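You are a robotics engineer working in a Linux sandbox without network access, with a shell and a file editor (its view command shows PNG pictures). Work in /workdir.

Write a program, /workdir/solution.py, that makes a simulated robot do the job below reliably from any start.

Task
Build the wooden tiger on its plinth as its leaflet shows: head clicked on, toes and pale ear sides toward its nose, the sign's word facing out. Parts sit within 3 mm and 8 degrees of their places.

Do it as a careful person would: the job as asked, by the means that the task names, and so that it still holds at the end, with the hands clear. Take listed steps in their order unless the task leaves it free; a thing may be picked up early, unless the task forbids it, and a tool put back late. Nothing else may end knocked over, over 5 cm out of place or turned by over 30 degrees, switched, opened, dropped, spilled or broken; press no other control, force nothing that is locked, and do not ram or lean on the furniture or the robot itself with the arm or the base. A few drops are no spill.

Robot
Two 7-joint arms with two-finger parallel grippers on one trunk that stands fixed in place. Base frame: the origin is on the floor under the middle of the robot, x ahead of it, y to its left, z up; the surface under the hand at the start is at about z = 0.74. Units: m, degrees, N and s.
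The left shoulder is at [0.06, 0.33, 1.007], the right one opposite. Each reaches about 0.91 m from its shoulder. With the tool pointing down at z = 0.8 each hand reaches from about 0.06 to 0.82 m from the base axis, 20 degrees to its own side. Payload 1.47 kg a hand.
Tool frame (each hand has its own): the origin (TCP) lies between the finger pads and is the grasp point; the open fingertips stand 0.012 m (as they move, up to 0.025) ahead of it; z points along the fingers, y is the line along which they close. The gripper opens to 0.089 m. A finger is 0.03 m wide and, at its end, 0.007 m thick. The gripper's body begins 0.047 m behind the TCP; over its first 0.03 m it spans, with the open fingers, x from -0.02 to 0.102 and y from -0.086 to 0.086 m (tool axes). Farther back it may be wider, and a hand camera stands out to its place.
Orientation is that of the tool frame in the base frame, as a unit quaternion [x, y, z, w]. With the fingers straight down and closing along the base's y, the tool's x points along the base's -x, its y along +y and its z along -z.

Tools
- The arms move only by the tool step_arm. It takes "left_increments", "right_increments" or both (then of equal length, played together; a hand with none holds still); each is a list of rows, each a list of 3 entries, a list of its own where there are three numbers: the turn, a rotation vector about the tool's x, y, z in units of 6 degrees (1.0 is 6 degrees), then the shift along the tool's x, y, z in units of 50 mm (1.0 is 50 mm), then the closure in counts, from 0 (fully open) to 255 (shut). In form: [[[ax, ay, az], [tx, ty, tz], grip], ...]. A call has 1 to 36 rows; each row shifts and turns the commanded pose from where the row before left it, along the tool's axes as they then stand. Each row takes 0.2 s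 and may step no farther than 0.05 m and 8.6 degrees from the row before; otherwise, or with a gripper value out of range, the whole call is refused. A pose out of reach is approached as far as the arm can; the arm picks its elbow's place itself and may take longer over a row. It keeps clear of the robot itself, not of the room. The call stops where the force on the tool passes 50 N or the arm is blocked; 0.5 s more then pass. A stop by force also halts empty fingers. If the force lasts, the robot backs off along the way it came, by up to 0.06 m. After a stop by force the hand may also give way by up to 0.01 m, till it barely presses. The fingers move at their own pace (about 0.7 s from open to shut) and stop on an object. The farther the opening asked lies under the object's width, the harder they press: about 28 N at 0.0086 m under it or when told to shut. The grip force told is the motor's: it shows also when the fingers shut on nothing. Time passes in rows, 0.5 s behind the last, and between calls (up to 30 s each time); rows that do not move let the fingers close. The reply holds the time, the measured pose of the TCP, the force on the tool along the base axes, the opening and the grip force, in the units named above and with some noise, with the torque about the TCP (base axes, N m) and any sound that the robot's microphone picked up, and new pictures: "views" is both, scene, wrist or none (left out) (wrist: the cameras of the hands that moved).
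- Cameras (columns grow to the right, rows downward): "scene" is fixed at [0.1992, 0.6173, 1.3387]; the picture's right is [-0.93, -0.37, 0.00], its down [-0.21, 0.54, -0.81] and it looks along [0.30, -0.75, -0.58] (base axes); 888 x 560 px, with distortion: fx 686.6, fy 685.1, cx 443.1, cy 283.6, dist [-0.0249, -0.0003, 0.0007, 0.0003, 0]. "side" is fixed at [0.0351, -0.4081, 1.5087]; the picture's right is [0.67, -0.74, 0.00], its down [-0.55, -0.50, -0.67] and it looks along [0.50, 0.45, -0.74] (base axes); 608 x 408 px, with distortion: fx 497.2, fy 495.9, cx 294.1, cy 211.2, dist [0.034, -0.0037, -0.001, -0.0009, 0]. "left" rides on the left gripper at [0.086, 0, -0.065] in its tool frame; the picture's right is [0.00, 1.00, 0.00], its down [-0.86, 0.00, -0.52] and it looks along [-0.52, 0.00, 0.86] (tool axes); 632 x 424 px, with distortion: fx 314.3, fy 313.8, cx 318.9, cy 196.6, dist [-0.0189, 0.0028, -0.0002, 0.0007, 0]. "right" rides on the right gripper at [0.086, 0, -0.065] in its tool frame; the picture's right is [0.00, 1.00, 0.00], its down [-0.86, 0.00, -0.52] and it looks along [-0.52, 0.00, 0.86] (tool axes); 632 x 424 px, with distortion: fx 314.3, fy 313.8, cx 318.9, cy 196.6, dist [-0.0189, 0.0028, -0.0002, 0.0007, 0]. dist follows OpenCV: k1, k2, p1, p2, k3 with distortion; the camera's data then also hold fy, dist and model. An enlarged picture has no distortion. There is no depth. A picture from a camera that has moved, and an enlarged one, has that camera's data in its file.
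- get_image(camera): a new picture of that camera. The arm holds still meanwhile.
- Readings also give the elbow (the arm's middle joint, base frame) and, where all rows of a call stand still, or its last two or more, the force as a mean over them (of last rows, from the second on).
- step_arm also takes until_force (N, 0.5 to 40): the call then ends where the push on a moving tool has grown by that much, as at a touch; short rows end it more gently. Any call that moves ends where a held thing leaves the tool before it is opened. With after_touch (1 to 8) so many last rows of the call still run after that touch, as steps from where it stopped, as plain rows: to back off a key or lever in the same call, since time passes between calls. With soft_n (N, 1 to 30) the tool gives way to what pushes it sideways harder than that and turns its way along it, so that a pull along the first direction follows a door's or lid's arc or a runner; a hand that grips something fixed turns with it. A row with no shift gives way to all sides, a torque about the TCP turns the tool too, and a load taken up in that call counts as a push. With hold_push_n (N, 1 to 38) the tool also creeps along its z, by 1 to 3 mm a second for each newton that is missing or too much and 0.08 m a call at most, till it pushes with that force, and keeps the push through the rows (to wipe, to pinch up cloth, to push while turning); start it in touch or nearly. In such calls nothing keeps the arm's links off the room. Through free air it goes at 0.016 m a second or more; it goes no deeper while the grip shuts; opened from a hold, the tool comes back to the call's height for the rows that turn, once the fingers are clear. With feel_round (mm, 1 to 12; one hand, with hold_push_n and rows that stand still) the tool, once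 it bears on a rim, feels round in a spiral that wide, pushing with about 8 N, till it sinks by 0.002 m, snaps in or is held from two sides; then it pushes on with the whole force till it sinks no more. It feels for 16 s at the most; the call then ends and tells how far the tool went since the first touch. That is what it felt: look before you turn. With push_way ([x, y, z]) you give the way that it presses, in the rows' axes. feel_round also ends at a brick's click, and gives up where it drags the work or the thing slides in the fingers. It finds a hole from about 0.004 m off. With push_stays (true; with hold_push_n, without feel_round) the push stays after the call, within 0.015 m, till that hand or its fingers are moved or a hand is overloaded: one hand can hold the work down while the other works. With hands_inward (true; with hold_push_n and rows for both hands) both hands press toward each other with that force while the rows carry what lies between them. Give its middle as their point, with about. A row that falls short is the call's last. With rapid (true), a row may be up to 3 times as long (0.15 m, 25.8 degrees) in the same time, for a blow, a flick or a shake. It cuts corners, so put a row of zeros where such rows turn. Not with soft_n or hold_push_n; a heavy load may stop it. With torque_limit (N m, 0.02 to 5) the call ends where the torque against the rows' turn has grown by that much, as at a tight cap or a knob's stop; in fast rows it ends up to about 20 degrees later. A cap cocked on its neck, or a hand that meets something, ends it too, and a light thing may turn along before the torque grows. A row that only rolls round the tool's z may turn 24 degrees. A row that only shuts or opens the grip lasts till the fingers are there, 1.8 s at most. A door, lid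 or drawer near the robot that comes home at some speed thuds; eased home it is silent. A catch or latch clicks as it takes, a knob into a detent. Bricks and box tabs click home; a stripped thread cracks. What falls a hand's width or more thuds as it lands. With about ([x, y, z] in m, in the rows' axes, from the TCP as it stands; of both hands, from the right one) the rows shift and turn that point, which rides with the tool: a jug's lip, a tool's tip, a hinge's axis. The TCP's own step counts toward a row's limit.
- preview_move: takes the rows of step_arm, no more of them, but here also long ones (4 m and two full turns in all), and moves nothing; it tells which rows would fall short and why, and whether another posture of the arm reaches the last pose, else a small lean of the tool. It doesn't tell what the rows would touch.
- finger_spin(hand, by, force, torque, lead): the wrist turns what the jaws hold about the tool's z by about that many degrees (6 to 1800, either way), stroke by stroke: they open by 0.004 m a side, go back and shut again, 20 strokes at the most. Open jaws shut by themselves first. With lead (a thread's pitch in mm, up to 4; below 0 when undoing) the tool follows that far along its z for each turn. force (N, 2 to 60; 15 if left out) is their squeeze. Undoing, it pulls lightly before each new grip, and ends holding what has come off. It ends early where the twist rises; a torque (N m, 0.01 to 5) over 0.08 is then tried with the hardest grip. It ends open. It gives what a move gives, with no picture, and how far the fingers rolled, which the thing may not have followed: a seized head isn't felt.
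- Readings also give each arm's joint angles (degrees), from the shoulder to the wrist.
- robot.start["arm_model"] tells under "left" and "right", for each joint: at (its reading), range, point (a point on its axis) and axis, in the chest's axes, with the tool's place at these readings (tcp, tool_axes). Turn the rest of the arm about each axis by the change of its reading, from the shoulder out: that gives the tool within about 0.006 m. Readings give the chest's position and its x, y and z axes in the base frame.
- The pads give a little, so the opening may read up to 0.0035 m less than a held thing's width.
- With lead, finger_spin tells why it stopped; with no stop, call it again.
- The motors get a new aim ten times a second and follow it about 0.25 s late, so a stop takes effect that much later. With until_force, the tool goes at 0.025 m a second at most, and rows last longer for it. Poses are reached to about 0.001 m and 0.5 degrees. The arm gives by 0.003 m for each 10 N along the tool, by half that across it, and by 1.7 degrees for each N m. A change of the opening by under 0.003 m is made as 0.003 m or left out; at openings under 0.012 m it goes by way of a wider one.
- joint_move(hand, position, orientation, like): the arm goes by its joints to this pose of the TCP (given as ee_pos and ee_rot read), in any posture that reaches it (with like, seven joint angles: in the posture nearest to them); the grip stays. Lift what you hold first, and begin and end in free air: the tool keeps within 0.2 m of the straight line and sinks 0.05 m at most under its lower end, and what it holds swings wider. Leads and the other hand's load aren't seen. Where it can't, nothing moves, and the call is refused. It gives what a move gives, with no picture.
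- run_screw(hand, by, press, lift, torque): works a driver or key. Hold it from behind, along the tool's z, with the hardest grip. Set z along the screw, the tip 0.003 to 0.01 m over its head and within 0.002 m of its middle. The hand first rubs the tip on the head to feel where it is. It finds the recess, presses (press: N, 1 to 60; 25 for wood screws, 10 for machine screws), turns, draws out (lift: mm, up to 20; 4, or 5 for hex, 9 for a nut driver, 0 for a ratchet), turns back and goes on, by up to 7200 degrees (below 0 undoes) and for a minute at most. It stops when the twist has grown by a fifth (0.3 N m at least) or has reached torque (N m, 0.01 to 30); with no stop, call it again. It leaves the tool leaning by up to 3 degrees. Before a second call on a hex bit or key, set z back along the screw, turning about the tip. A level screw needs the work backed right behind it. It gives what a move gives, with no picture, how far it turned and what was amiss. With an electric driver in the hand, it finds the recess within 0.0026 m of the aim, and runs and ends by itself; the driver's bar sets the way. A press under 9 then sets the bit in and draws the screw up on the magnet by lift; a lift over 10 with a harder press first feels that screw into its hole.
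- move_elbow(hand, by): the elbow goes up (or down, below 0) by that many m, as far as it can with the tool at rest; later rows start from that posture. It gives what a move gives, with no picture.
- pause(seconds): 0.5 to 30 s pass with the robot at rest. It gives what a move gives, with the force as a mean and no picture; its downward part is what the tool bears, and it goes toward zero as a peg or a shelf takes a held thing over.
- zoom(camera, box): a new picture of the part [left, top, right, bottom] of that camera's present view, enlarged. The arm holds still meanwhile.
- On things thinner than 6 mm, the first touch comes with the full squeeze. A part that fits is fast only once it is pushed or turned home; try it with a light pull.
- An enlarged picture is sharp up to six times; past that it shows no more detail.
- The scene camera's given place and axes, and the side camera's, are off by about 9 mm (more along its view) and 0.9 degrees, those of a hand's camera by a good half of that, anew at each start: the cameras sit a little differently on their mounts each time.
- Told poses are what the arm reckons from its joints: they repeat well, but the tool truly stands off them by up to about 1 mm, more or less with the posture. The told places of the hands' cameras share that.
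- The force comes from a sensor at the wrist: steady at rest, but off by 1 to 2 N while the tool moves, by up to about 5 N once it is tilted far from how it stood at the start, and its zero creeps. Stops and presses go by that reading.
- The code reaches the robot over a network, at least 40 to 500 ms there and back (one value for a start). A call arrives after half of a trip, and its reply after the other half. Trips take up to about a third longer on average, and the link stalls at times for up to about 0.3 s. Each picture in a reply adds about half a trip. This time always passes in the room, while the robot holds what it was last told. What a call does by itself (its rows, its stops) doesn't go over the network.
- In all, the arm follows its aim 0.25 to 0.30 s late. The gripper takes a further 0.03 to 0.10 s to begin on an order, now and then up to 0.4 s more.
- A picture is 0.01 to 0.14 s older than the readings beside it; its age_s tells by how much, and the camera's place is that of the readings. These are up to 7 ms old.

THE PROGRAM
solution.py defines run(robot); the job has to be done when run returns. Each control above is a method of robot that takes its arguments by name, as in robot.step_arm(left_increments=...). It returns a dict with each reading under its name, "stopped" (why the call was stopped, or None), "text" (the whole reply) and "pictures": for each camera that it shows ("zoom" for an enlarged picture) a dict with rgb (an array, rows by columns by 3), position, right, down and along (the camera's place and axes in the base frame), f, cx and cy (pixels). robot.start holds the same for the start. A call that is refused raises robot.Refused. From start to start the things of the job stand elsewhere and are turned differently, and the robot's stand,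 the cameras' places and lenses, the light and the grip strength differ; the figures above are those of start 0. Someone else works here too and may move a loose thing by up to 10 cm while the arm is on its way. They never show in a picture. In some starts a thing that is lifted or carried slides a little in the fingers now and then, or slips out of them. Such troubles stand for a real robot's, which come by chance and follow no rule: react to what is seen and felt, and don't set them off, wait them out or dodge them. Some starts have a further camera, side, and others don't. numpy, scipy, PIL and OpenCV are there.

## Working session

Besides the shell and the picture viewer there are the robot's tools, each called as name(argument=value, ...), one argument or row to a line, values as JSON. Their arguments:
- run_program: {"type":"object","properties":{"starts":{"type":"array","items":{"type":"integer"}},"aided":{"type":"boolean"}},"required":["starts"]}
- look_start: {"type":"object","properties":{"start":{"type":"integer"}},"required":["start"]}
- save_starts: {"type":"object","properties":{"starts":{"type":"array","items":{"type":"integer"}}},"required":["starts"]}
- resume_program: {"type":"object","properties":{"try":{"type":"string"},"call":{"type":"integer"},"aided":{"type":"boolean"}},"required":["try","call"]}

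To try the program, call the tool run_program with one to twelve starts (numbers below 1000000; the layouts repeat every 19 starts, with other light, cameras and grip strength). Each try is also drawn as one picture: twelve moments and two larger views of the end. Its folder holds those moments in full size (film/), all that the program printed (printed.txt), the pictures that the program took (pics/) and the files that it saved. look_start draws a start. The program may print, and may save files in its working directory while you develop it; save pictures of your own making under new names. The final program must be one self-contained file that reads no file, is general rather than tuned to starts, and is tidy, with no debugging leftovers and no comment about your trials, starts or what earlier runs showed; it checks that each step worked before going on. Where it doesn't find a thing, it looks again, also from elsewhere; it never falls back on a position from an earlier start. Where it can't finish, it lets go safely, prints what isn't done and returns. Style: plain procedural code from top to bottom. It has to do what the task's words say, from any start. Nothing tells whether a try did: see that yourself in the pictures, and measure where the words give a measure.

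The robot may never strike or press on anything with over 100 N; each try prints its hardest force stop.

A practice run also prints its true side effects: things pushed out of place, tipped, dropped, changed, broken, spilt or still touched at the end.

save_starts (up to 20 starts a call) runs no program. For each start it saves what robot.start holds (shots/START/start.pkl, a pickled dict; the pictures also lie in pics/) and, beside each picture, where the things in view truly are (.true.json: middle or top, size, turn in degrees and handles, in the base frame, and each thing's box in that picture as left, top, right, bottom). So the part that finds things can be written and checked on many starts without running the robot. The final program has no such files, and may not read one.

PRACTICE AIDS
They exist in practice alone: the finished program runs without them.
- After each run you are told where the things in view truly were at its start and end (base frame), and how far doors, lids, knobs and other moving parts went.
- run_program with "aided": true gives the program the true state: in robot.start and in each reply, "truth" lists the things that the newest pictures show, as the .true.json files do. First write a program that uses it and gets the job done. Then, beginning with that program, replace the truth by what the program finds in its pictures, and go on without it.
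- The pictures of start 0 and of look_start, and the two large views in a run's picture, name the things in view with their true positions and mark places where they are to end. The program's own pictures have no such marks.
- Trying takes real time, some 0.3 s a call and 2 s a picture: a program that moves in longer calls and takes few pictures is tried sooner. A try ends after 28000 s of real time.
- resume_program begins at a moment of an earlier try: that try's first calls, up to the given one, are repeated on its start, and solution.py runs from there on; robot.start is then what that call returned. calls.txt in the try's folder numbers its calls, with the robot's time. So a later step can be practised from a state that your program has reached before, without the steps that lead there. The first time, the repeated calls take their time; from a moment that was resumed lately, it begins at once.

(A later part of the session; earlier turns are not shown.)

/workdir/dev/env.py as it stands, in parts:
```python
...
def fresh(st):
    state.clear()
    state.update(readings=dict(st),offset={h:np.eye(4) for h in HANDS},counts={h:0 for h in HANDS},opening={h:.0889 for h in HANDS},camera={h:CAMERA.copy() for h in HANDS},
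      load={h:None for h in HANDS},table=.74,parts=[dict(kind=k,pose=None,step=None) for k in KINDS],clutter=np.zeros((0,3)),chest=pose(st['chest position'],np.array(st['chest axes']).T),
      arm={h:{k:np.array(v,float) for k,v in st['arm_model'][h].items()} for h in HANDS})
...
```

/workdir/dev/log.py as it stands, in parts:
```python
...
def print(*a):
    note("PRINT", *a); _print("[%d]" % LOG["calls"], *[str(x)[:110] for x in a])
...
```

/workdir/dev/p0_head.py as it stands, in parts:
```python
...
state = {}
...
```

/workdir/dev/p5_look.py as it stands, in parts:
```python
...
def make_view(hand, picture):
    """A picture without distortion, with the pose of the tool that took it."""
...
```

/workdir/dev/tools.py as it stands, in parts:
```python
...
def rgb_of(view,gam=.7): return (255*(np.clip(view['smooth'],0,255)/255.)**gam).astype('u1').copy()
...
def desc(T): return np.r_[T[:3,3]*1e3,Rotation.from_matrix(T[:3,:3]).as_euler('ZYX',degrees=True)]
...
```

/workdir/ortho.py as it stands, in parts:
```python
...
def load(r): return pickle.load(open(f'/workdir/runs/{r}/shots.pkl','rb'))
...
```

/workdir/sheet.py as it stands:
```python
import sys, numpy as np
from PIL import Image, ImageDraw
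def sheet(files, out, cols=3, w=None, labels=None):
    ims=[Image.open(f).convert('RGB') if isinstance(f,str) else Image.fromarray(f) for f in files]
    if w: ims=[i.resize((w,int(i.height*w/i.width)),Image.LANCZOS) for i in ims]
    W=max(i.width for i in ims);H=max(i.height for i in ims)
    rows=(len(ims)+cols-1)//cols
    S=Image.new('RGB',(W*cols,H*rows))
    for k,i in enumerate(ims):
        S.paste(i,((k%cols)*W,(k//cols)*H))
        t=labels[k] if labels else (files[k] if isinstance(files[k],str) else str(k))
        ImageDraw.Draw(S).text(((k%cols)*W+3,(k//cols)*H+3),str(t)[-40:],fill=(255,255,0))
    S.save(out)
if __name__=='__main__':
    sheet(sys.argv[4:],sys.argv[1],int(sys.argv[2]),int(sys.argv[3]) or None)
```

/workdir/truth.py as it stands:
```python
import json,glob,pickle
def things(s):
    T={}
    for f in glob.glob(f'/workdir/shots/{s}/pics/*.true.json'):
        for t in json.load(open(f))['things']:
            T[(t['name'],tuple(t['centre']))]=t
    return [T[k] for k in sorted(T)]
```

run_program(
  starts=[0,6,10],
  aided=true,
)

```text
start 0: the program ran to its end; ended at 232 s after 114 calls; force stops 0; side effects: wt leg0 is still touched; picture: runs/007_start0/film.png
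truly, at the start (base frame, m): tiger plinth middle [0.551, 0.07, 0.751], turned -178.0 degrees; front leg middle [0.665, -0.043, 0.774], turned -51.0 degrees; front leg middle [0.397, 0.057, 0.774], turned 2.0 degrees; hind leg middle [0.596, 0.196, 0.774], turned -33.0 degrees; hind leg middle [0.525, 0.191, 0.774], turned -106.0 degrees; tiger body middle [0.413, 0.214, 0.779], turned -14.0 degrees; neck ruff middle [0.578, -0.079, 0.747], turned -157.0 degrees; tiger ear middle [0.599, -0.173, 0.763], turned -75.0 degrees; tiger ear middle [0.612, -0.221, 0.763], turned -75.0 degrees; tiger tail middle [0.42, -0.274, 0.748], turned -44.0 degrees; name sign middle [0.562, -0.24, 0.761], turned -75.0 degrees; tiger head middle [0.442, -0.109, 0.763], turned 151.0 degrees; long rose stem middle [0.606, -0.388, 0.832], turned -90.0 degrees; short rose stem middle [0.545, -0.39, 0.812], turned -90.0 degrees; leaf sprig middle [0.485, -0.39, 0.795], turned -90.0 degrees; parts stand middle [0.589, -0.232, 0.748], turned -75.0 degrees
truly, at the end (base frame, m): tiger plinth middle [0.549, 0.07, 0.751], turned -178.0 degrees; front leg middle [0.636, 0.071, 0.901], turned 76.0 degrees; front leg middle [0.615, 0.004, 0.76], turned -138.0 degrees; hind leg middle [0.596, 0.196, 0.774], turned -33.0 degrees; hind leg middle [0.525, 0.191, 0.774], turned -106.0 degrees; tiger body middle [0.413, 0.214, 0.779], turned -14.0 degrees; neck ruff middle [0.578, -0.079, 0.747], turned -157.0 degrees; tiger ear middle [0.599, -0.173, 0.763], turned -75.0 degrees; tiger ear middle [0.612, -0.221, 0.763], turned -75.0 degrees; tiger tail middle [0.42, -0.274, 0.748], turned -44.0 degrees; name sign middle [0.562, -0.24, 0.761], turned -75.0 degrees; tiger head middle [0.442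, -0.109, 0.763], turned 151.0 degrees; tiger leaflet middle [0.81, -0.015, 0.873], turned -93.0 degrees; parts stand middle [0.589, -0.232, 0.748], turned -75.0 degrees
[89] the front leg does not show in the fingers as it should.
[112] the front leg does not show in the fingers as it should.
[113] a move was refused: it found no way there; nothing moved.
built 1 calls 113 cpu 22

start 6: the program ran to its end; ended at 171 s after 83 calls; force stops 0; side effects: wt leg1 is still touched; picture: runs/007_start6/film.png
truly, at the start (base frame, m): tiger plinth middle [0.488, 0.037, 0.751], turned 0.0 degrees; front leg middle [0.276, 0.328, 0.774], turned 129.0 degrees; front leg middle [0.405, 0.335, 0.774], turned 162.0 degrees; hind leg middle [0.461, 0.212, 0.774], turned -39.0 degrees; hind leg middle [0.284, 0.262, 0.774], turned 14.0 degrees; tiger body middle [0.579, 0.337, 0.779], turned -170.0 degrees; neck ruff middle [0.33, 0.118, 0.747], turned -30.0 degrees; tiger ear middle [0.525, -0.123, 0.763], turned -77.0 degrees; tiger ear middle [0.536, -0.172, 0.763], turned -77.0 degrees; tiger tail middle [0.34, -0.009, 0.748], turned -151.0 degrees; name sign middle [0.486, -0.189, 0.761], turned -77.0 degrees; tiger head middle [0.346, -0.228, 0.763], turned 146.0 degrees; parts stand middle [0.513, -0.182, 0.748], turned -77.0 degrees; long rose stem middle [0.505, -0.338, 0.832], turned -90.0 degrees; short rose stem middle [0.445, -0.34, 0.812], turned -90.0 degrees; leaf sprig middle [0.385, -0.34, 0.795], turned -90.0 degrees
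truly, at the end (base frame, m): tiger plinth middle [0.487, 0.036, 0.751], turned 0.0 degrees; front leg middle [0.276, 0.328, 0.774], turned 129.0 degrees; front leg middle [0.254, 0.507, 1.122], turned -121.0 degrees; hind leg middle [0.461, 0.212, 0.774], turned -39.0 degrees; hind leg middle [0.284, 0.262, 0.774], turned 14.0 degrees; tiger body middle [0.579, 0.337, 0.779], turned -170.0 degrees; neck ruff middle [0.33, 0.118, 0.747], turned -30.0 degrees; tiger ear middle [0.525, -0.123, 0.763], turned -77.0 degrees; tiger ear middle [0.536, -0.172, 0.763], turned -77.0 degrees; tiger tail middle [0.34, -0.009, 0.748], turned -151.0 degrees; name sign middle [0.486, -0.189, 0.761], turned -77.0 degrees; tiger head middle [0.346, -0.228, 0.763], turned 146.0 degrees; long rose stem middle [0.505, -0.338, 0.832], turned -90.0 degrees; short rose stem middle [0.445, -0.34, 0.812], turned -90.0 degrees; parts stand middle [0.513, -0.182, 0.748], turned -77.0 degrees; leaf sprig middle [0.385, -0.34, 0.795], turned -90.0 degrees
truly, parts that move: light switch rocker turns from -7 (shut) to 7 (open) degrees: 7 at the start, 7 to 7 on the way, 7 at the end
[71] the front leg did not go in.
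[77] a move was refused: it found no way there; nothing moved.
[81] a move was refused: it found no way there; nothing moved.
built 0 calls 81 cpu 23

start 10: the program ran to its end; ended at 294 s after 161 calls; force stops 0; side effects: wt leg0 is still touched; picture: runs/007_start10/film.png
truly, at the start (base frame, m): tiger plinth middle [0.531, 0.007, 0.751], turned 117.0 degrees; front leg middle [0.414, 0.25, 0.774], turned 123.0 degrees; front leg middle [0.34, -0.077, 0.774], turned 149.0 degrees; hind leg middle [0.36, 0.19, 0.774], turned -8.0 degrees; hind leg middle [0.332, 0.036, 0.774], turned 3.0 degrees; tiger body middle [0.54, 0.213, 0.779], turned 89.0 degrees; neck ruff middle [0.374, -0.179, 0.747], turned -23.0 degrees; tiger ear middle [0.537, -0.153, 0.763], turned -89.0 degrees; tiger ear middle [0.538, -0.203, 0.763], turned -89.0 degrees; tiger tail middle [0.642, -0.239, 0.747], turned -149.0 degrees; name sign middle [0.485, -0.209, 0.761], turned -89.0 degrees; tiger head middle [0.375, -0.273, 0.763], turned -38.0 degrees; long rose stem middle [0.556, -0.388, 0.832], turned -90.0 degrees; leaf sprig middle [0.375, -0.39, 0.795], turned -90.0 degrees; leaf sprig middle [0.435, -0.39, 0.795], turned -90.0 degrees; short rose stem middle [0.495, -0.39, 0.812], turned -90.0 degrees
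truly, at the end (base frame, m): tiger plinth middle [0.531, 0.008, 0.751], turned 117.0 degrees; front leg middle [0.518, -0.042, 0.809], turned -62.0 degrees; front leg middle [0.34, -0.077, 0.774], turned 149.0 degrees; hind leg middle [0.36, 0.19, 0.774], turned -8.0 degrees; hind leg middle [0.332, 0.036, 0.774], turned 3.0 degrees; tiger body middle [0.54, 0.213, 0.779], turned 89.0 degrees; neck ruff middle [0.374, -0.179, 0.747], turned -23.0 degrees; tiger ear middle [0.537, -0.153, 0.763], turned -89.0 degrees; tiger ear middle [0.538, -0.203, 0.763], turned -89.0 degrees; tiger tail middle [0.642, -0.239, 0.747], turned -149.0 degrees; name sign middle [0.485, -0.209, 0.761], turned -89.0 degrees; tiger head middle [0.375, -0.273, 0.763], turned -38.0 degrees; parts stand middle [0.513, -0.209, 0.748], turned -89.0 degrees; tiger leaflet middle [0.754, 0.033, 0.873], turned -93.0 degrees; short rose stem middle [0.495, -0.39, 0.812], turned -90.0 degrees; long rose stem middle [0.556, -0.388, 0.832], turned -90.0 degrees
[93] the front leg did not go in.
[127] the front leg did not go in.
[161] the front leg did not go in.
built 0 calls 161 cpu 24
```

```bash
cd /workdir; cut -c1-420 runs/007_start0/log.txt | head -75
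```

```text
[21 36s] cameras True table 738.4
[23 47s] identify stand [10] 8 (590 -232 746) yaw -75 0.88 1057 rival stand 0.74 1055 OK
[26 55s] identify body [11] 4 (413 213 778) yaw -14 0.93 1238 rival body 0.77 1225 OK
[28 58s] identify head [12] 8 (442 -111 761) yaw 151 1.00 554 rival head 0.67 552 OK
[30 61s] identify hind leg [13] 15 (596 195 773) yaw -33 0.95 975 rival hind leg 0.91 883 OK
[32 65s] identify front leg [14] 15 (664 -53 773) yaw 40 0.78 579 rival front leg 0.77 570 OK
[34 69s] identify hind leg [15] 16 (522 180 773) yaw 77 0.88 944 rival hind leg 0.79 1003 OK
[35 69s] identify front leg [16] 7 (397 56 773) yaw 3 0.95 557 rival front leg 0.77 508 OK
[39 80s] identify tail [17] 4 (613 -272 786) yaw -164 0.12 323 rival tail 0.04 374 rejected
[41 83s] identify tail [18] 6 (420 -272 746) yaw -44 0.97 595 rival tail 0.27 618 OK
[43 92s] identify ruff [19] 8 (577 -79 748) yaw 91 0.84 638  OK
[45 99s] identify ear [20] 2 (601 -172 761) yaw -74 0.87 230 rival ear 0.79 150 OK
[46 99s] identify ear [21] 2 (614 -221 761) yaw -74 0.87 222 rival ear 0.80 144 OK
[48 102s] identify sign [22] 2 (563 -239 759) yaw -74 0.91 506 rival sign 0.41 278 OK
[49 108s] take left front leg (6 0 64) slant 0 cost 0.0
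[52 114s]   refit front leg [23] (-0.3 0.1 0.4)(-0.0 -0.1 0.1) 0.89 724
[54 118s]     l {'until_force': 7} pos (403.4 57.2 802.1) F (0.0 0.0 0.0) gap 0.0355  
[55 118s]   refit front leg [23, 24] (0.1 0.3 0.6)(-0.1 0.0 -0.1) 0.90 647
[56 119s]     l {'until_force': 7} pos (402.4 56.5 803.8) F (-0.1 0.0 0.0) gap 0.0355  
[57 121s]   gap 20.7 of 21.6
[62 130s]   in hand [25] (-0.9 0.2 -0.5)(-0.2 -0.0 0.2) 0.85 572
[63 130s]   refit plinth [26] (-0.7 0.3 1.1)(-0.3 0.2 0.0) 0.96 986
[66 134s]   in hand [27] (-0.0 0.0 0.0)(-0.0 0.0 0.0) 0.85 564
[67 134s]   refit plinth [28, 26] (-0.0 0.1 0.3)(-0.2 -0.0 -0.1) 0.97 985
[67 134s] push front leg home (602.3 39.9 818.5)
[69 139s]     l {'until_force': 5} pos (602.6 39.3 823.6) F (0.2 0.4 0.3) gap 0.0207 (left hand): the force on the tool changed by as much as was asked; the c 
[70 157s]     l {'hold_push_n': 10, 'feel_round': 3, 'push_way': [-0.00571154523771369, 0.0016117214692436476, 0.9999823901473986]} pos (599.5 42.7 815.8) F (2.0 -4.1 7.3) gap 0.0207  ['the left tool went since the first touch: [-0.0028, 0.0031, -0.0009]']
[70 157s]   pushed front leg (-2.8 2.8 -2.6)(-0.8 -0.6 -1.0)
[73 160s]   refit front leg [29] (-0.4 -1.9 1.0)(1.1 0.7 0.7) 0.98 597
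[73 160s] MOUNTED 0 front leg (2.9 -0.5 -1.5)(-0.3 -0.1 -0.3)
[74 164s] take right front leg (6 0 64) slant 0 cost 0.0
[77 169s]   refit front leg [30] (0.2 1.4 0.1)(-0.5 -0.1 -0.1) 0.80 824
[79 174s]     r {'until_force': 7} pos (668.5 -47.4 802.2) F (-0.1 -0.4 0.3) gap 0.0355  
[80 174s]   refit front leg [30, 31] (0.1 0.2 0.1)(-0.1 0.1 0.1) 0.74 709
[81 177s]   gap 21.3 of 21.6
[85 184s]   in hand [32] (-0.4 -0.1 0.6)(0.4 0.4 -0.0) 0.66 620
[86 184s]   refit plinth [33] (-0.9 0.7 -1.1)(0.5 -0.1 -0.2) 0.78 1098
[89 189s]   in hand [34] (0.0 0.0 0.0)(0.0 0.0 0.0) 0.18 614
[89 189s] PRINT the front leg does not show in the fingers as it should.
[93 197s]   refit plinth [35] (-0.8 -0.7 0.7)(0.5 -0.1 0.1) 0.95 895
[95 200s]   refit stand [36] (-1.6 -1.5 0.3)(-0.3 0.7 -0.2) 0.90 647
[97 202s]   refit hind leg [37] (-0.0 0.2 0.1)(0.1 0.1 0.0) 0.95 887
[98 202s]   refit hind leg [38] (-0.7 -0.1 0.1)(0.1 0.3 -5.9) 0.87 995
[99 202s]   refit body [39] (-0.1 0.2 0.2)(-0.0 0.1 0.1) 0.94 1242
[101 206s]   refit ruff [40] (0.3 0.7 0.8)(0.1 0.1 0.1) 0.92 630
[102 206s]   refit head [41] (-0.1 -0.1 0.0)(0.0 0.1 -0.1) 0.95 502
[104 210s]   refit ear [42] (-2.6 -2.0 0.1)(0.2 0.0 0.3) 0.84 241
[105 210s]   refit ear [43] (-2.5 -2.1 0.1)(0.2 0.1 0.3) 0.86 225
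[107 213s]   refit tail [44] (-1.1 -1.0 -0.0)(0.4 0.8 0.0) 0.98 449
[109 220s]   refit sign [45] (-1.5 -0.6 0.1)(0.1 0.2 0.0) 0.94 496
[112 229s]   in hand [46] (0.0 0.0 0.0)(0.0 0.0 0.0) 0.13 617
[112 229s] PRINT the front leg does not show in the fingers as it should.
[113 232s] PRINT a move was refused: it found no way there; nothing moved.
```

```bash
cd /workdir; for s in 6 10; do grep -v "  refit [a-z ]*\[[0-9]*\] " runs/007_start$s/log.txt | sed "s/'push_way.*\]}//; s/(left hand).*the c /TOUCH/" | cut -c1-220 | grep -v "identify [sbrte]" | head -32; done
cat >> dev/tools.py <<'EOF'
def load_run(r):
    d=pickle.load(open(f'/workdir/runs/{r}/log.pkl','rb'));fresh(d['start']);state.update(d['state']);return d
def get_view(d,n,restore=True):
    x=d['views'][n]
    if restore: state.update(x['state'])
    v=make_view(x['hand'],dict(x['pic'],rgb=cv2.imdecode(x['pic']['rgb'],1)));v['tool']=x['tool'];v['opening']=x['state']['opening'][x['hand']];v['n']=n
    return v
EOF
python - <<'EOF'
exec(open('/workdir/dev/env.py').read())
d=load_run('007_start0')
ns=[13,14,15,16,24,27,28,29,31,32,34,46]
sheet([cv2.resize(i,None,fx=360/max(i.shape[:2]),fy=360/max(i.shape[:2])) for i in (rgb_of(get_view(d,n)) for n in ns)],'/tmp/a.png',4,None,ns)
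EOF
```

```text
[20 36s] cameras True table 738.4
[28 56s] identify head [12] 8 (346 -229 761) yaw 147 1.00 638 rival head 0.57 480 OK
[31 63s] identify hind leg [13] 15 (460 212 774) yaw -39 0.94 900 rival hind leg 0.89 816 OK
[32 63s] identify front leg [14] 15 (392 339 774) yaw -18 0.79 692 rival front leg 0.72 754 OK
[34 68s] identify front leg [15] 15 (266 328 773) yaw 39 0.79 568 rival front leg 0.70 571 OK
[36 72s] identify hind leg [16] 6 (289 258 773) yaw 104 0.80 826 rival hind leg 0.80 761 OK
[49 106s] take left front leg (6 0 64) slant 0 cost 0.0
[54 114s]     l {'until_force': 7} pos (398.2 337.4 803.6) F (0.2 0.2 -0.1) gap 0.0356  
[55 114s]   refit front leg [23, 24] (0.1 0.2 -0.0)(-0.1 0.1 -0.1) 0.79 634
[56 116s]     l {'until_force': 7} pos (397.5 337.9 802.9) F (0.6 0.1 -0.3) gap 0.0356  
[57 117s]   gap 21.3 of 21.6
[62 123s]   in hand [25] (-0.4 -0.1 0.2)(0.4 -0.2 0.3) 0.75 569
[66 127s]   in hand [27] (-0.1 -0.0 0.1)(0.0 0.0 0.4) 0.77 584
[67 127s]   refit plinth [28, 26] (0.1 0.4 0.7)(-0.1 -0.1 -0.0) 0.96 785
[67 127s] push front leg home (436.9 70.5 818.7)
[69 132s]     l {'until_force': 5} pos (436.9 70.0 825.3) F (0.1 0.2 0.4) gap 0.0213 TOUCH
[70 149s]     l {'hold_push_n': 10, 'feel_round': 3,  pos (440.0 70.2 823.8) F (-1.4 3.3 8.0) gap 0.0207  ['the left tool went since the first touch: [0.0028, 0.0003, -0.0012]']
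[70 149s]   pushed front leg (3.0 -0.3 5.1)(0.4 -0.3 -0.8)
[71 151s] PRINT the front leg did not go in.
[77 165s] PRINT a move was refused: it found no way there; nothing moved.
[81 170s] PRINT a move was refused: it found no way there; nothing moved.
[20 32s] cameras True table 741.2
[28 51s] identify head [12] 8 (375 -271 762) yaw -38 0.99 524 rival head 0.63 538 OK
[30 55s] identify hind leg [13] 15 (332 38 775) yaw 3 0.98 894 rival hind leg 0.90 823 OK
[32 58s] identify hind leg [14] 15 (360 193 775) yaw -8 0.98 893 rival hind leg 0.91 847 OK
[34 60s] identify front leg [15] 7 (339 -76 775) yaw 149 0.97 629 rival front leg 0.80 582 OK
[36 64s] identify front leg [16] 7 (409 263 775) yaw -74 0.79 482 rival front leg 0.74 506 OK
[73 130s] take left front leg (6 0 64) slant 0 cost 0.0
[78 139s]     l {'until_force': 7} pos (411.3 254.2 804.7) F (0.3 -0.2 0.1) gap 0.0356  
[79 139s]   refit front leg [35, 36] (0.0 0.2 0.1)(-0.0 -0.0 0.4) 0.70 650
[80 141s]   gap 21.2 of 21.6
[84 147s]   in hand [37] (-0.2 0.1 0.3)(-0.3 0.3 -0.3) 0.68 614
[88 151s]   in hand [39] (-0.0 0.1 0.0)(-0.0 0.0 0.7) 0.69 614
[89 151s]   refit plinth [40, 38] (-0.0 -0.2 0.3)(-0.1 0.1 -0.1) 0.96 1076
[89 151s] push front leg home (526.0 -51.1 820.6)
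[91 155s]     l {'until_force': 5} pos (526.7 -51.6 827.3) F (0.3 0.2 0.8) gap 0.0212 TOUCH
[92 172s]     l {'hold_push_n': 10, 'feel_round': 3,  pos (527.1 -52.8 824.8) F (-0.3 -1.4 6.6) gap 0.0212  ['the left tool went since the first touch: [0.0, -0.0007, -0.0023]']
[92 172s]   pushed front leg (1.1 -1.7 4.2)(-0.5 -0.0 -3.0)
[93 174s] PRINT the front leg did not go in.
[118 206s]   in hand [53] (-2.9 -0.3 -0.1)(0.1 -8.5 -4.0) 0.72 595
[122 211s]   in hand [55] (-0.0 -0.1 -0.1)(0.1 -0.2 -1.1) 0.70 642
[123 211s]   refit plinth [56, 54] (0.0 -0.4 0.5)(-0.1 -0.1 -0.0) 0.93 1096
[123 211s] push front leg home (525.2 -49.6 819.8)
[125 215s]     l {'until_force': 5} pos (526.1 -49.6 826.6) F (0.0 0.3 1.0) gap 0.0212 TOUCH
[126 232s]     l {'hold_push_n': 10, 'feel_round': 3,  pos (523.3 -48.1 825.0) F (2.4 -3.4 8.3) gap 0.0208  ['the left tool went since the first touch: [-0.0031, 0.0021, -0.0013]']
[126 232s]   pushed front leg (-1.9 1.5 5.2)(-0.8 -0.1 -1.9)
[127 234s] PRINT the front leg did not go in.
[152 268s]   in hand [69] (-1.1 -0.2 -2.4)(0.4 -4.1 -1.4) 0.68 642
[156 271s]   in hand [71] (0.2 -0.2 -0.3)(0.3 -0.2 -1.7) 0.70 651
[157 271s]   refit plinth [72, 70] (0.2 -0.3 0.3)(0.2 -0.3 0.1) 0.98 938
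[157 271s] push front leg home (524.8 -48.8 815.8)
[159 275s]     l {'until_force': 5} pos (525.8 -48.7 823.7) F (0.3 0.2 0.5) gap 0.0208 TOUCH
[160 293s]     l {'hold_push_n': 10, 'feel_round': 3,  pos (522.0 -47.1 823.3) F (3.7 -2.6 7.1) gap 0.0208  ['the left tool went since the first touch: [-0.0037, 0.0017, -0.0006]']
```

View /tmp/a.png

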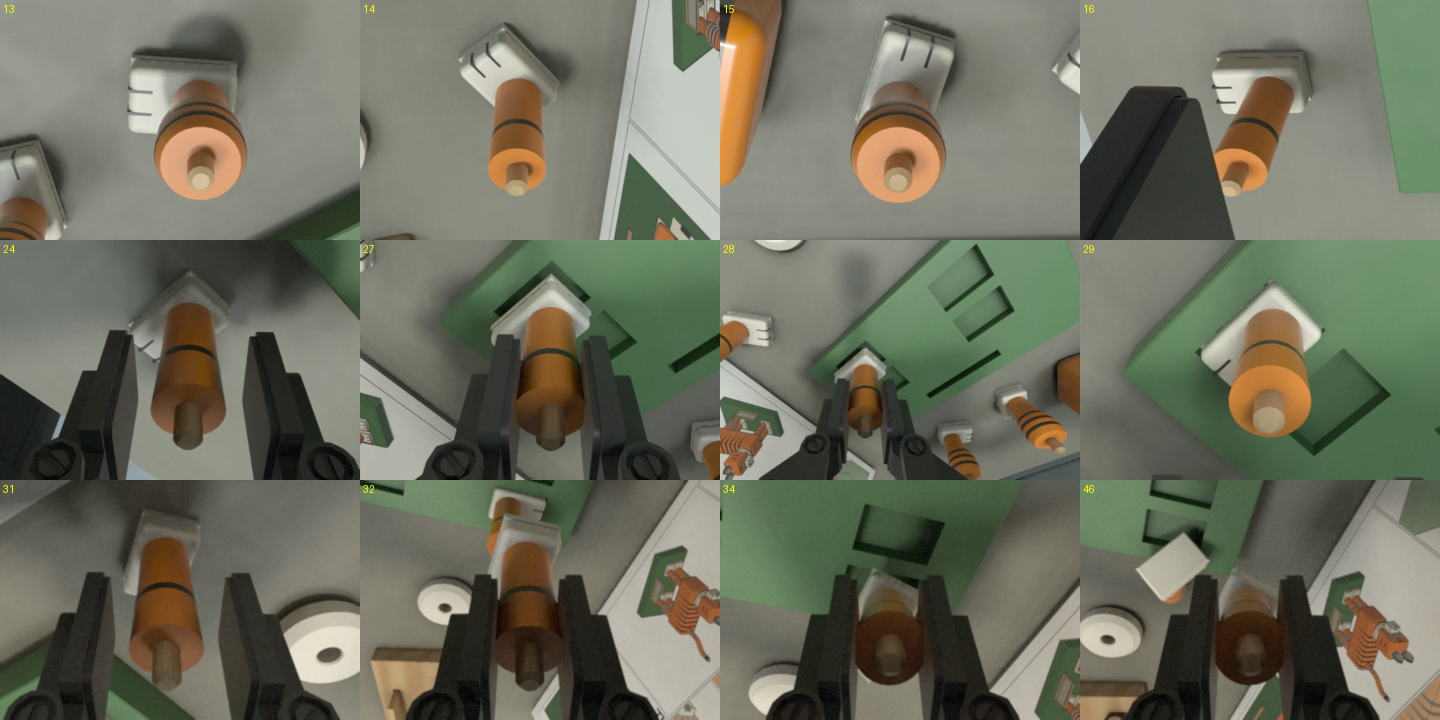

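```bash
cd /workdir; tail -12 runs/007_start6/calls.txt; python - <<'EOF'
exec(open('/workdir/dev/env.py').read())
d=load_run('007_start0')
for e in d['events']:
    if e[3]==[14]: print(e[1],desc(e[2])[[0,1,3]],desc(e[5][0])[[0,1,3]],round(e[5][1],2),e[5][2])
d=load_run('007_start6')
for v in d['views'][-4:]: print(v['call'],v['hand'],desc(v['tool']))
print([ (p['kind'],p['pose'] is not None and desc(p['pose'])[:2]) for p in d['state']['parts']][:7])
EOF
```

```text
70 149.0 s step_arm
71 150.8 s step_arm
72 152.6 s step_arm
73 155.2 s joint_move
74 158.5 s joint_move
75 158.8 s zoom
76 164.9 s joint_move
77 165.2 s zoom
78 167.6 s joint_move
79 167.9 s zoom
80 169.8 s joint_move
81 170.1 s zoom
front leg [ 675.82  -47.33 -170.  ] [ 674.66  -47.75 -169.89] 0.67 625
front leg [664.18 -47.33 -10.  ] [663.41 -45.99 -28.32] 0.7 612
front leg [667.33 -44.18 -80.  ] [666.85 -43.12 -72.34] 0.73 609
front leg [672.67 -55.82 100.  ] [671.29 -54.23 115.  ] 0.76 551
front leg [675.36 -49.94 150.  ] [672.53 -53.39 129.72] 0.77 570
front leg [ 673.94  -44.64 -120.  ] [ 671.81  -43.67 -120.92] 0.66 605
front leg [664.64 -49.94  30.  ] [664.13 -52.63  39.52] 0.78 579
hind leg [ 674.59  -44.91 -130.  ] [ 673.26  -44.94 -139.05] 0.27 885
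hind leg [674.59 -55.09 130.  ] [672.51 -53.34 129.16] 0.29 836
hind leg [665.41 -55.09  50.  ] [664.13 -52.51  39.11] 0.3 844
hind leg [664.91 -41.41 -40.  ] [664.93 -43.97 -50.73] 0.45 891
hind leg [672.   -39.97 -90.  ] [668.8  -44.41 -91.46] 0.23 892
hind leg [675.97 -48.7  170.  ] [ 674.66  -49.03 -179.65] 0.25 873
hind leg [664.03 -48.7   10.  ] [662.92 -50.63  16.78] 0.26 870
hind leg [672.   -56.03  90.  ] [669.82 -54.93 100.49] 0.27 818
front leg [664.13 -52.63  39.52] [664.13 -52.6   39.57] 0.78 579
75 right [ 550.67  -72.13  978.84  -59.82   15.15 -179.96]
77 right [ 453.83 -146.64 1016.83  150.02   -0.18  179.96]
79 right [ 455.45   55.48  947.86  149.94    0.24 -179.79]
81 right [ 452.03 -147.44 1016.46  149.9     0.24 -179.83]
[('plinth', array([488.13,  36.24])), ('stand', array([ 513.95, -182.28])), ('front leg', False), ('front leg', array([266.28, 328.16])), ('hind leg', array([459.34, 212.33])), ('hind leg', array([289.19, 256.99])), ('body', array([578.03, 337.29]))]
```

```bash
cd /workdir; cat > solution.py <<'EOF'
import numpy as np
from scipy.spatial.transform import Rotation
def run(robot):
    S=dict(robot.start);h='left'
    P=lambda:np.array(S[h+'_ee_pos'])*1e3
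    R=lambda:Rotation.from_quat(S[h+'_ee_rot']).as_matrix()
    p0=P()
    def go(tag,d,n=1,show=True,**o):
        t=S['time'];v=np.array(d)@R()/50/n
        r=robot.step_arm(left_increments=[[[0,0,0],v.tolist(),255]]*n,**o);S.update(r)
        if show: print(tag,np.round(P()-p0,1),'F',r[h+'_ft_force'],'%.0fs'%(S['time']-t),'stop' if r['stopped'] else '',[l[-40:] for l in r['text'].split('\n') if 'since' in l or 'sound' in l])
    def back(off=(0,0)):
        go('',(0,0,-(P()-p0)[2]),3,False);go('',np.r_[off,0]-(P()-p0),1,False)
    for k in range(9): go('s%d'%k,(0,0,-(2 if k==0 else 1)))
    back();go('uf12',(0,0,-13),13,until_force=12)
    back();go('soft2',(0,0,-10),20,soft_n=2)
    back((1,0));go('soft2 +1',(0,0,-10),20,soft_n=2)
    back((0,-1));go('soft1 -1y',(0,0,-10),20,soft_n=1,until_force=12)
    back((1,0));go('uf12 +1',(0,0,-13),13,until_force=12)
    back();go('hp8',(0,0,0),10,hold_push_n=8)
    back((2.5,0));go('fr +2.5',(0,0,0),5,hold_push_n=10,feel_round=4)
    back((0,2.5));go('uf5',(0,0,-6),6,until_force=4);go('fr +2.5y',(0,0,0),5,hold_push_n=10,feel_round=4)
EOF
```

```text
(no output)
```

resume_program(
  try="007_start0",
  call=68,
)

```text
start 0: the program ran to its end; ended at 211 s after 34 calls; force stops 0; side effects: wt leg1 is still touched; picture: runs/008_start0/film.png
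truly, at the start (base frame, m): tiger plinth middle [0.551, 0.07, 0.751], turned -178.0 degrees; front leg middle [0.665, -0.043, 0.774], turned -51.0 degrees; front leg middle [0.397, 0.057, 0.774], turned 2.0 degrees; hind leg middle [0.596, 0.196, 0.774], turned -33.0 degrees; hind leg middle [0.525, 0.191, 0.774], turned -106.0 degrees; tiger body middle [0.413, 0.214, 0.779], turned -14.0 degrees; neck ruff middle [0.578, -0.079, 0.747], turned -157.0 degrees; tiger ear middle [0.599, -0.173, 0.763], turned -75.0 degrees; tiger ear middle [0.612, -0.221, 0.763], turned -75.0 degrees; tiger tail middle [0.42, -0.274, 0.748], turned -44.0 degrees; name sign middle [0.562, -0.24, 0.761], turned -75.0 degrees; tiger head middle [0.442, -0.109, 0.763], turned 151.0 degrees; long rose stem middle [0.606, -0.388, 0.832], turned -90.0 degrees; short rose stem middle [0.545, -0.39, 0.812], turned -90.0 degrees; leaf sprig middle [0.485, -0.39, 0.795], turned -90.0 degrees; parts stand middle [0.589, -0.232, 0.748], turned -75.0 degrees
truly, at the end (base frame, m): tiger plinth middle [0.551, 0.071, 0.751], turned -177.0 degrees; front leg middle [0.665, -0.043, 0.774], turned -51.0 degrees; front leg middle [0.608, 0.042, 0.789], turned -176.0 degrees; hind leg middle [0.596, 0.196, 0.774], turned -33.0 degrees; hind leg middle [0.525, 0.191, 0.774], turned -106.0 degrees; tiger body middle [0.413, 0.214, 0.779], turned -14.0 degrees; neck ruff middle [0.578, -0.079, 0.747], turned -157.0 degrees; tiger ear middle [0.599, -0.173, 0.763], turned -75.0 degrees; tiger ear middle [0.612, -0.221, 0.763], turned -75.0 degrees; tiger tail middle [0.42, -0.274, 0.748], turned -44.0 degrees; name sign middle [0.562, -0.24, 0.761], turned -75.0 degrees; tiger head middle [0.442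, -0.109, 0.763], turned 151.0 degrees; tiger leaflet middle [0.81, -0.015, 0.873], turned -93.0 degrees; parts stand middle [0.589, -0.232, 0.748], turned -75.0 degrees; leaf sprig middle [0.425, -0.39, 0.795], turned -90.0 degrees; leaf sprig middle [0.485, -0.45, 0.795], turned -90.0 degrees
s0 [ 0.  -0.1 -1.9] F [0.2, 0.2, -0.2] 1s  []
s1 [-0.1 -0.1 -2.7] F [0.1, 0.2, -0.1] 1s  []
s2 [ 0.   0.1 -3.6] F [0.2, 0.7, 1.2] 1s  []
s3 [ 0.2 -0.2 -4.6] F [0.1, 0.4, 0.1] 1s  []
s4 [ 0.   0.  -5.6] F [0.2, 0.2, -0.1] 1s  []
s5 [ 0.1 -0.1 -6.8] F [0.1, 0.1, -0.2] 1s  []
s6 [ 0.1  0.2 -8. ] F [0.1, 0.1, -0.3] 1s  []
s7 [ 0.2  0.1 -8.7] F [0.0, 0.2, -0.2] 1s  []
s8 [ 0.1  0.1 -8.9] F [0.3, 0.2, 0.0] 1s  []
uf12 [  0.1  -0.1 -10.2] F [-1.7, 1.1, 5.2] 4s  []
soft2 [ -0.3   0.  -10.2] F [0.4, -0.3, 0.3] 5s  []
soft2 +1 [ 0.6 -0.3 -6.8] F [0.1, 0.2, -0.3] 5s  []
soft1 -1y [-0.3  0.4 -7.4] F [0.3, 0.0, -0.2] 5s  []
uf12 +1 [ 0.8 -0.3 -3.8] F [-0.1, 0.3, -0.7] 3s stop []
hp8 [  0.5  -0.6 -10.2] F [-2.6, 1.7, 7.8] 3s  []
fr +2.5 [ 8.6  7.  -4.5] F [-3.3, 2.4, 10.3] 15s  ['e first touch: [0.0052, 0.0067, -0.0021]']
uf5 [-0.1  2.4 -5. ] F [1.4, 0.1, 0.0] 2s stop []
fr +2.5y [  0.    2.  -12.7] F [0.9, 0.1, 0.8] 4s stop [' first touch: [-0.0002, 0.0001, -0.0073]']
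```

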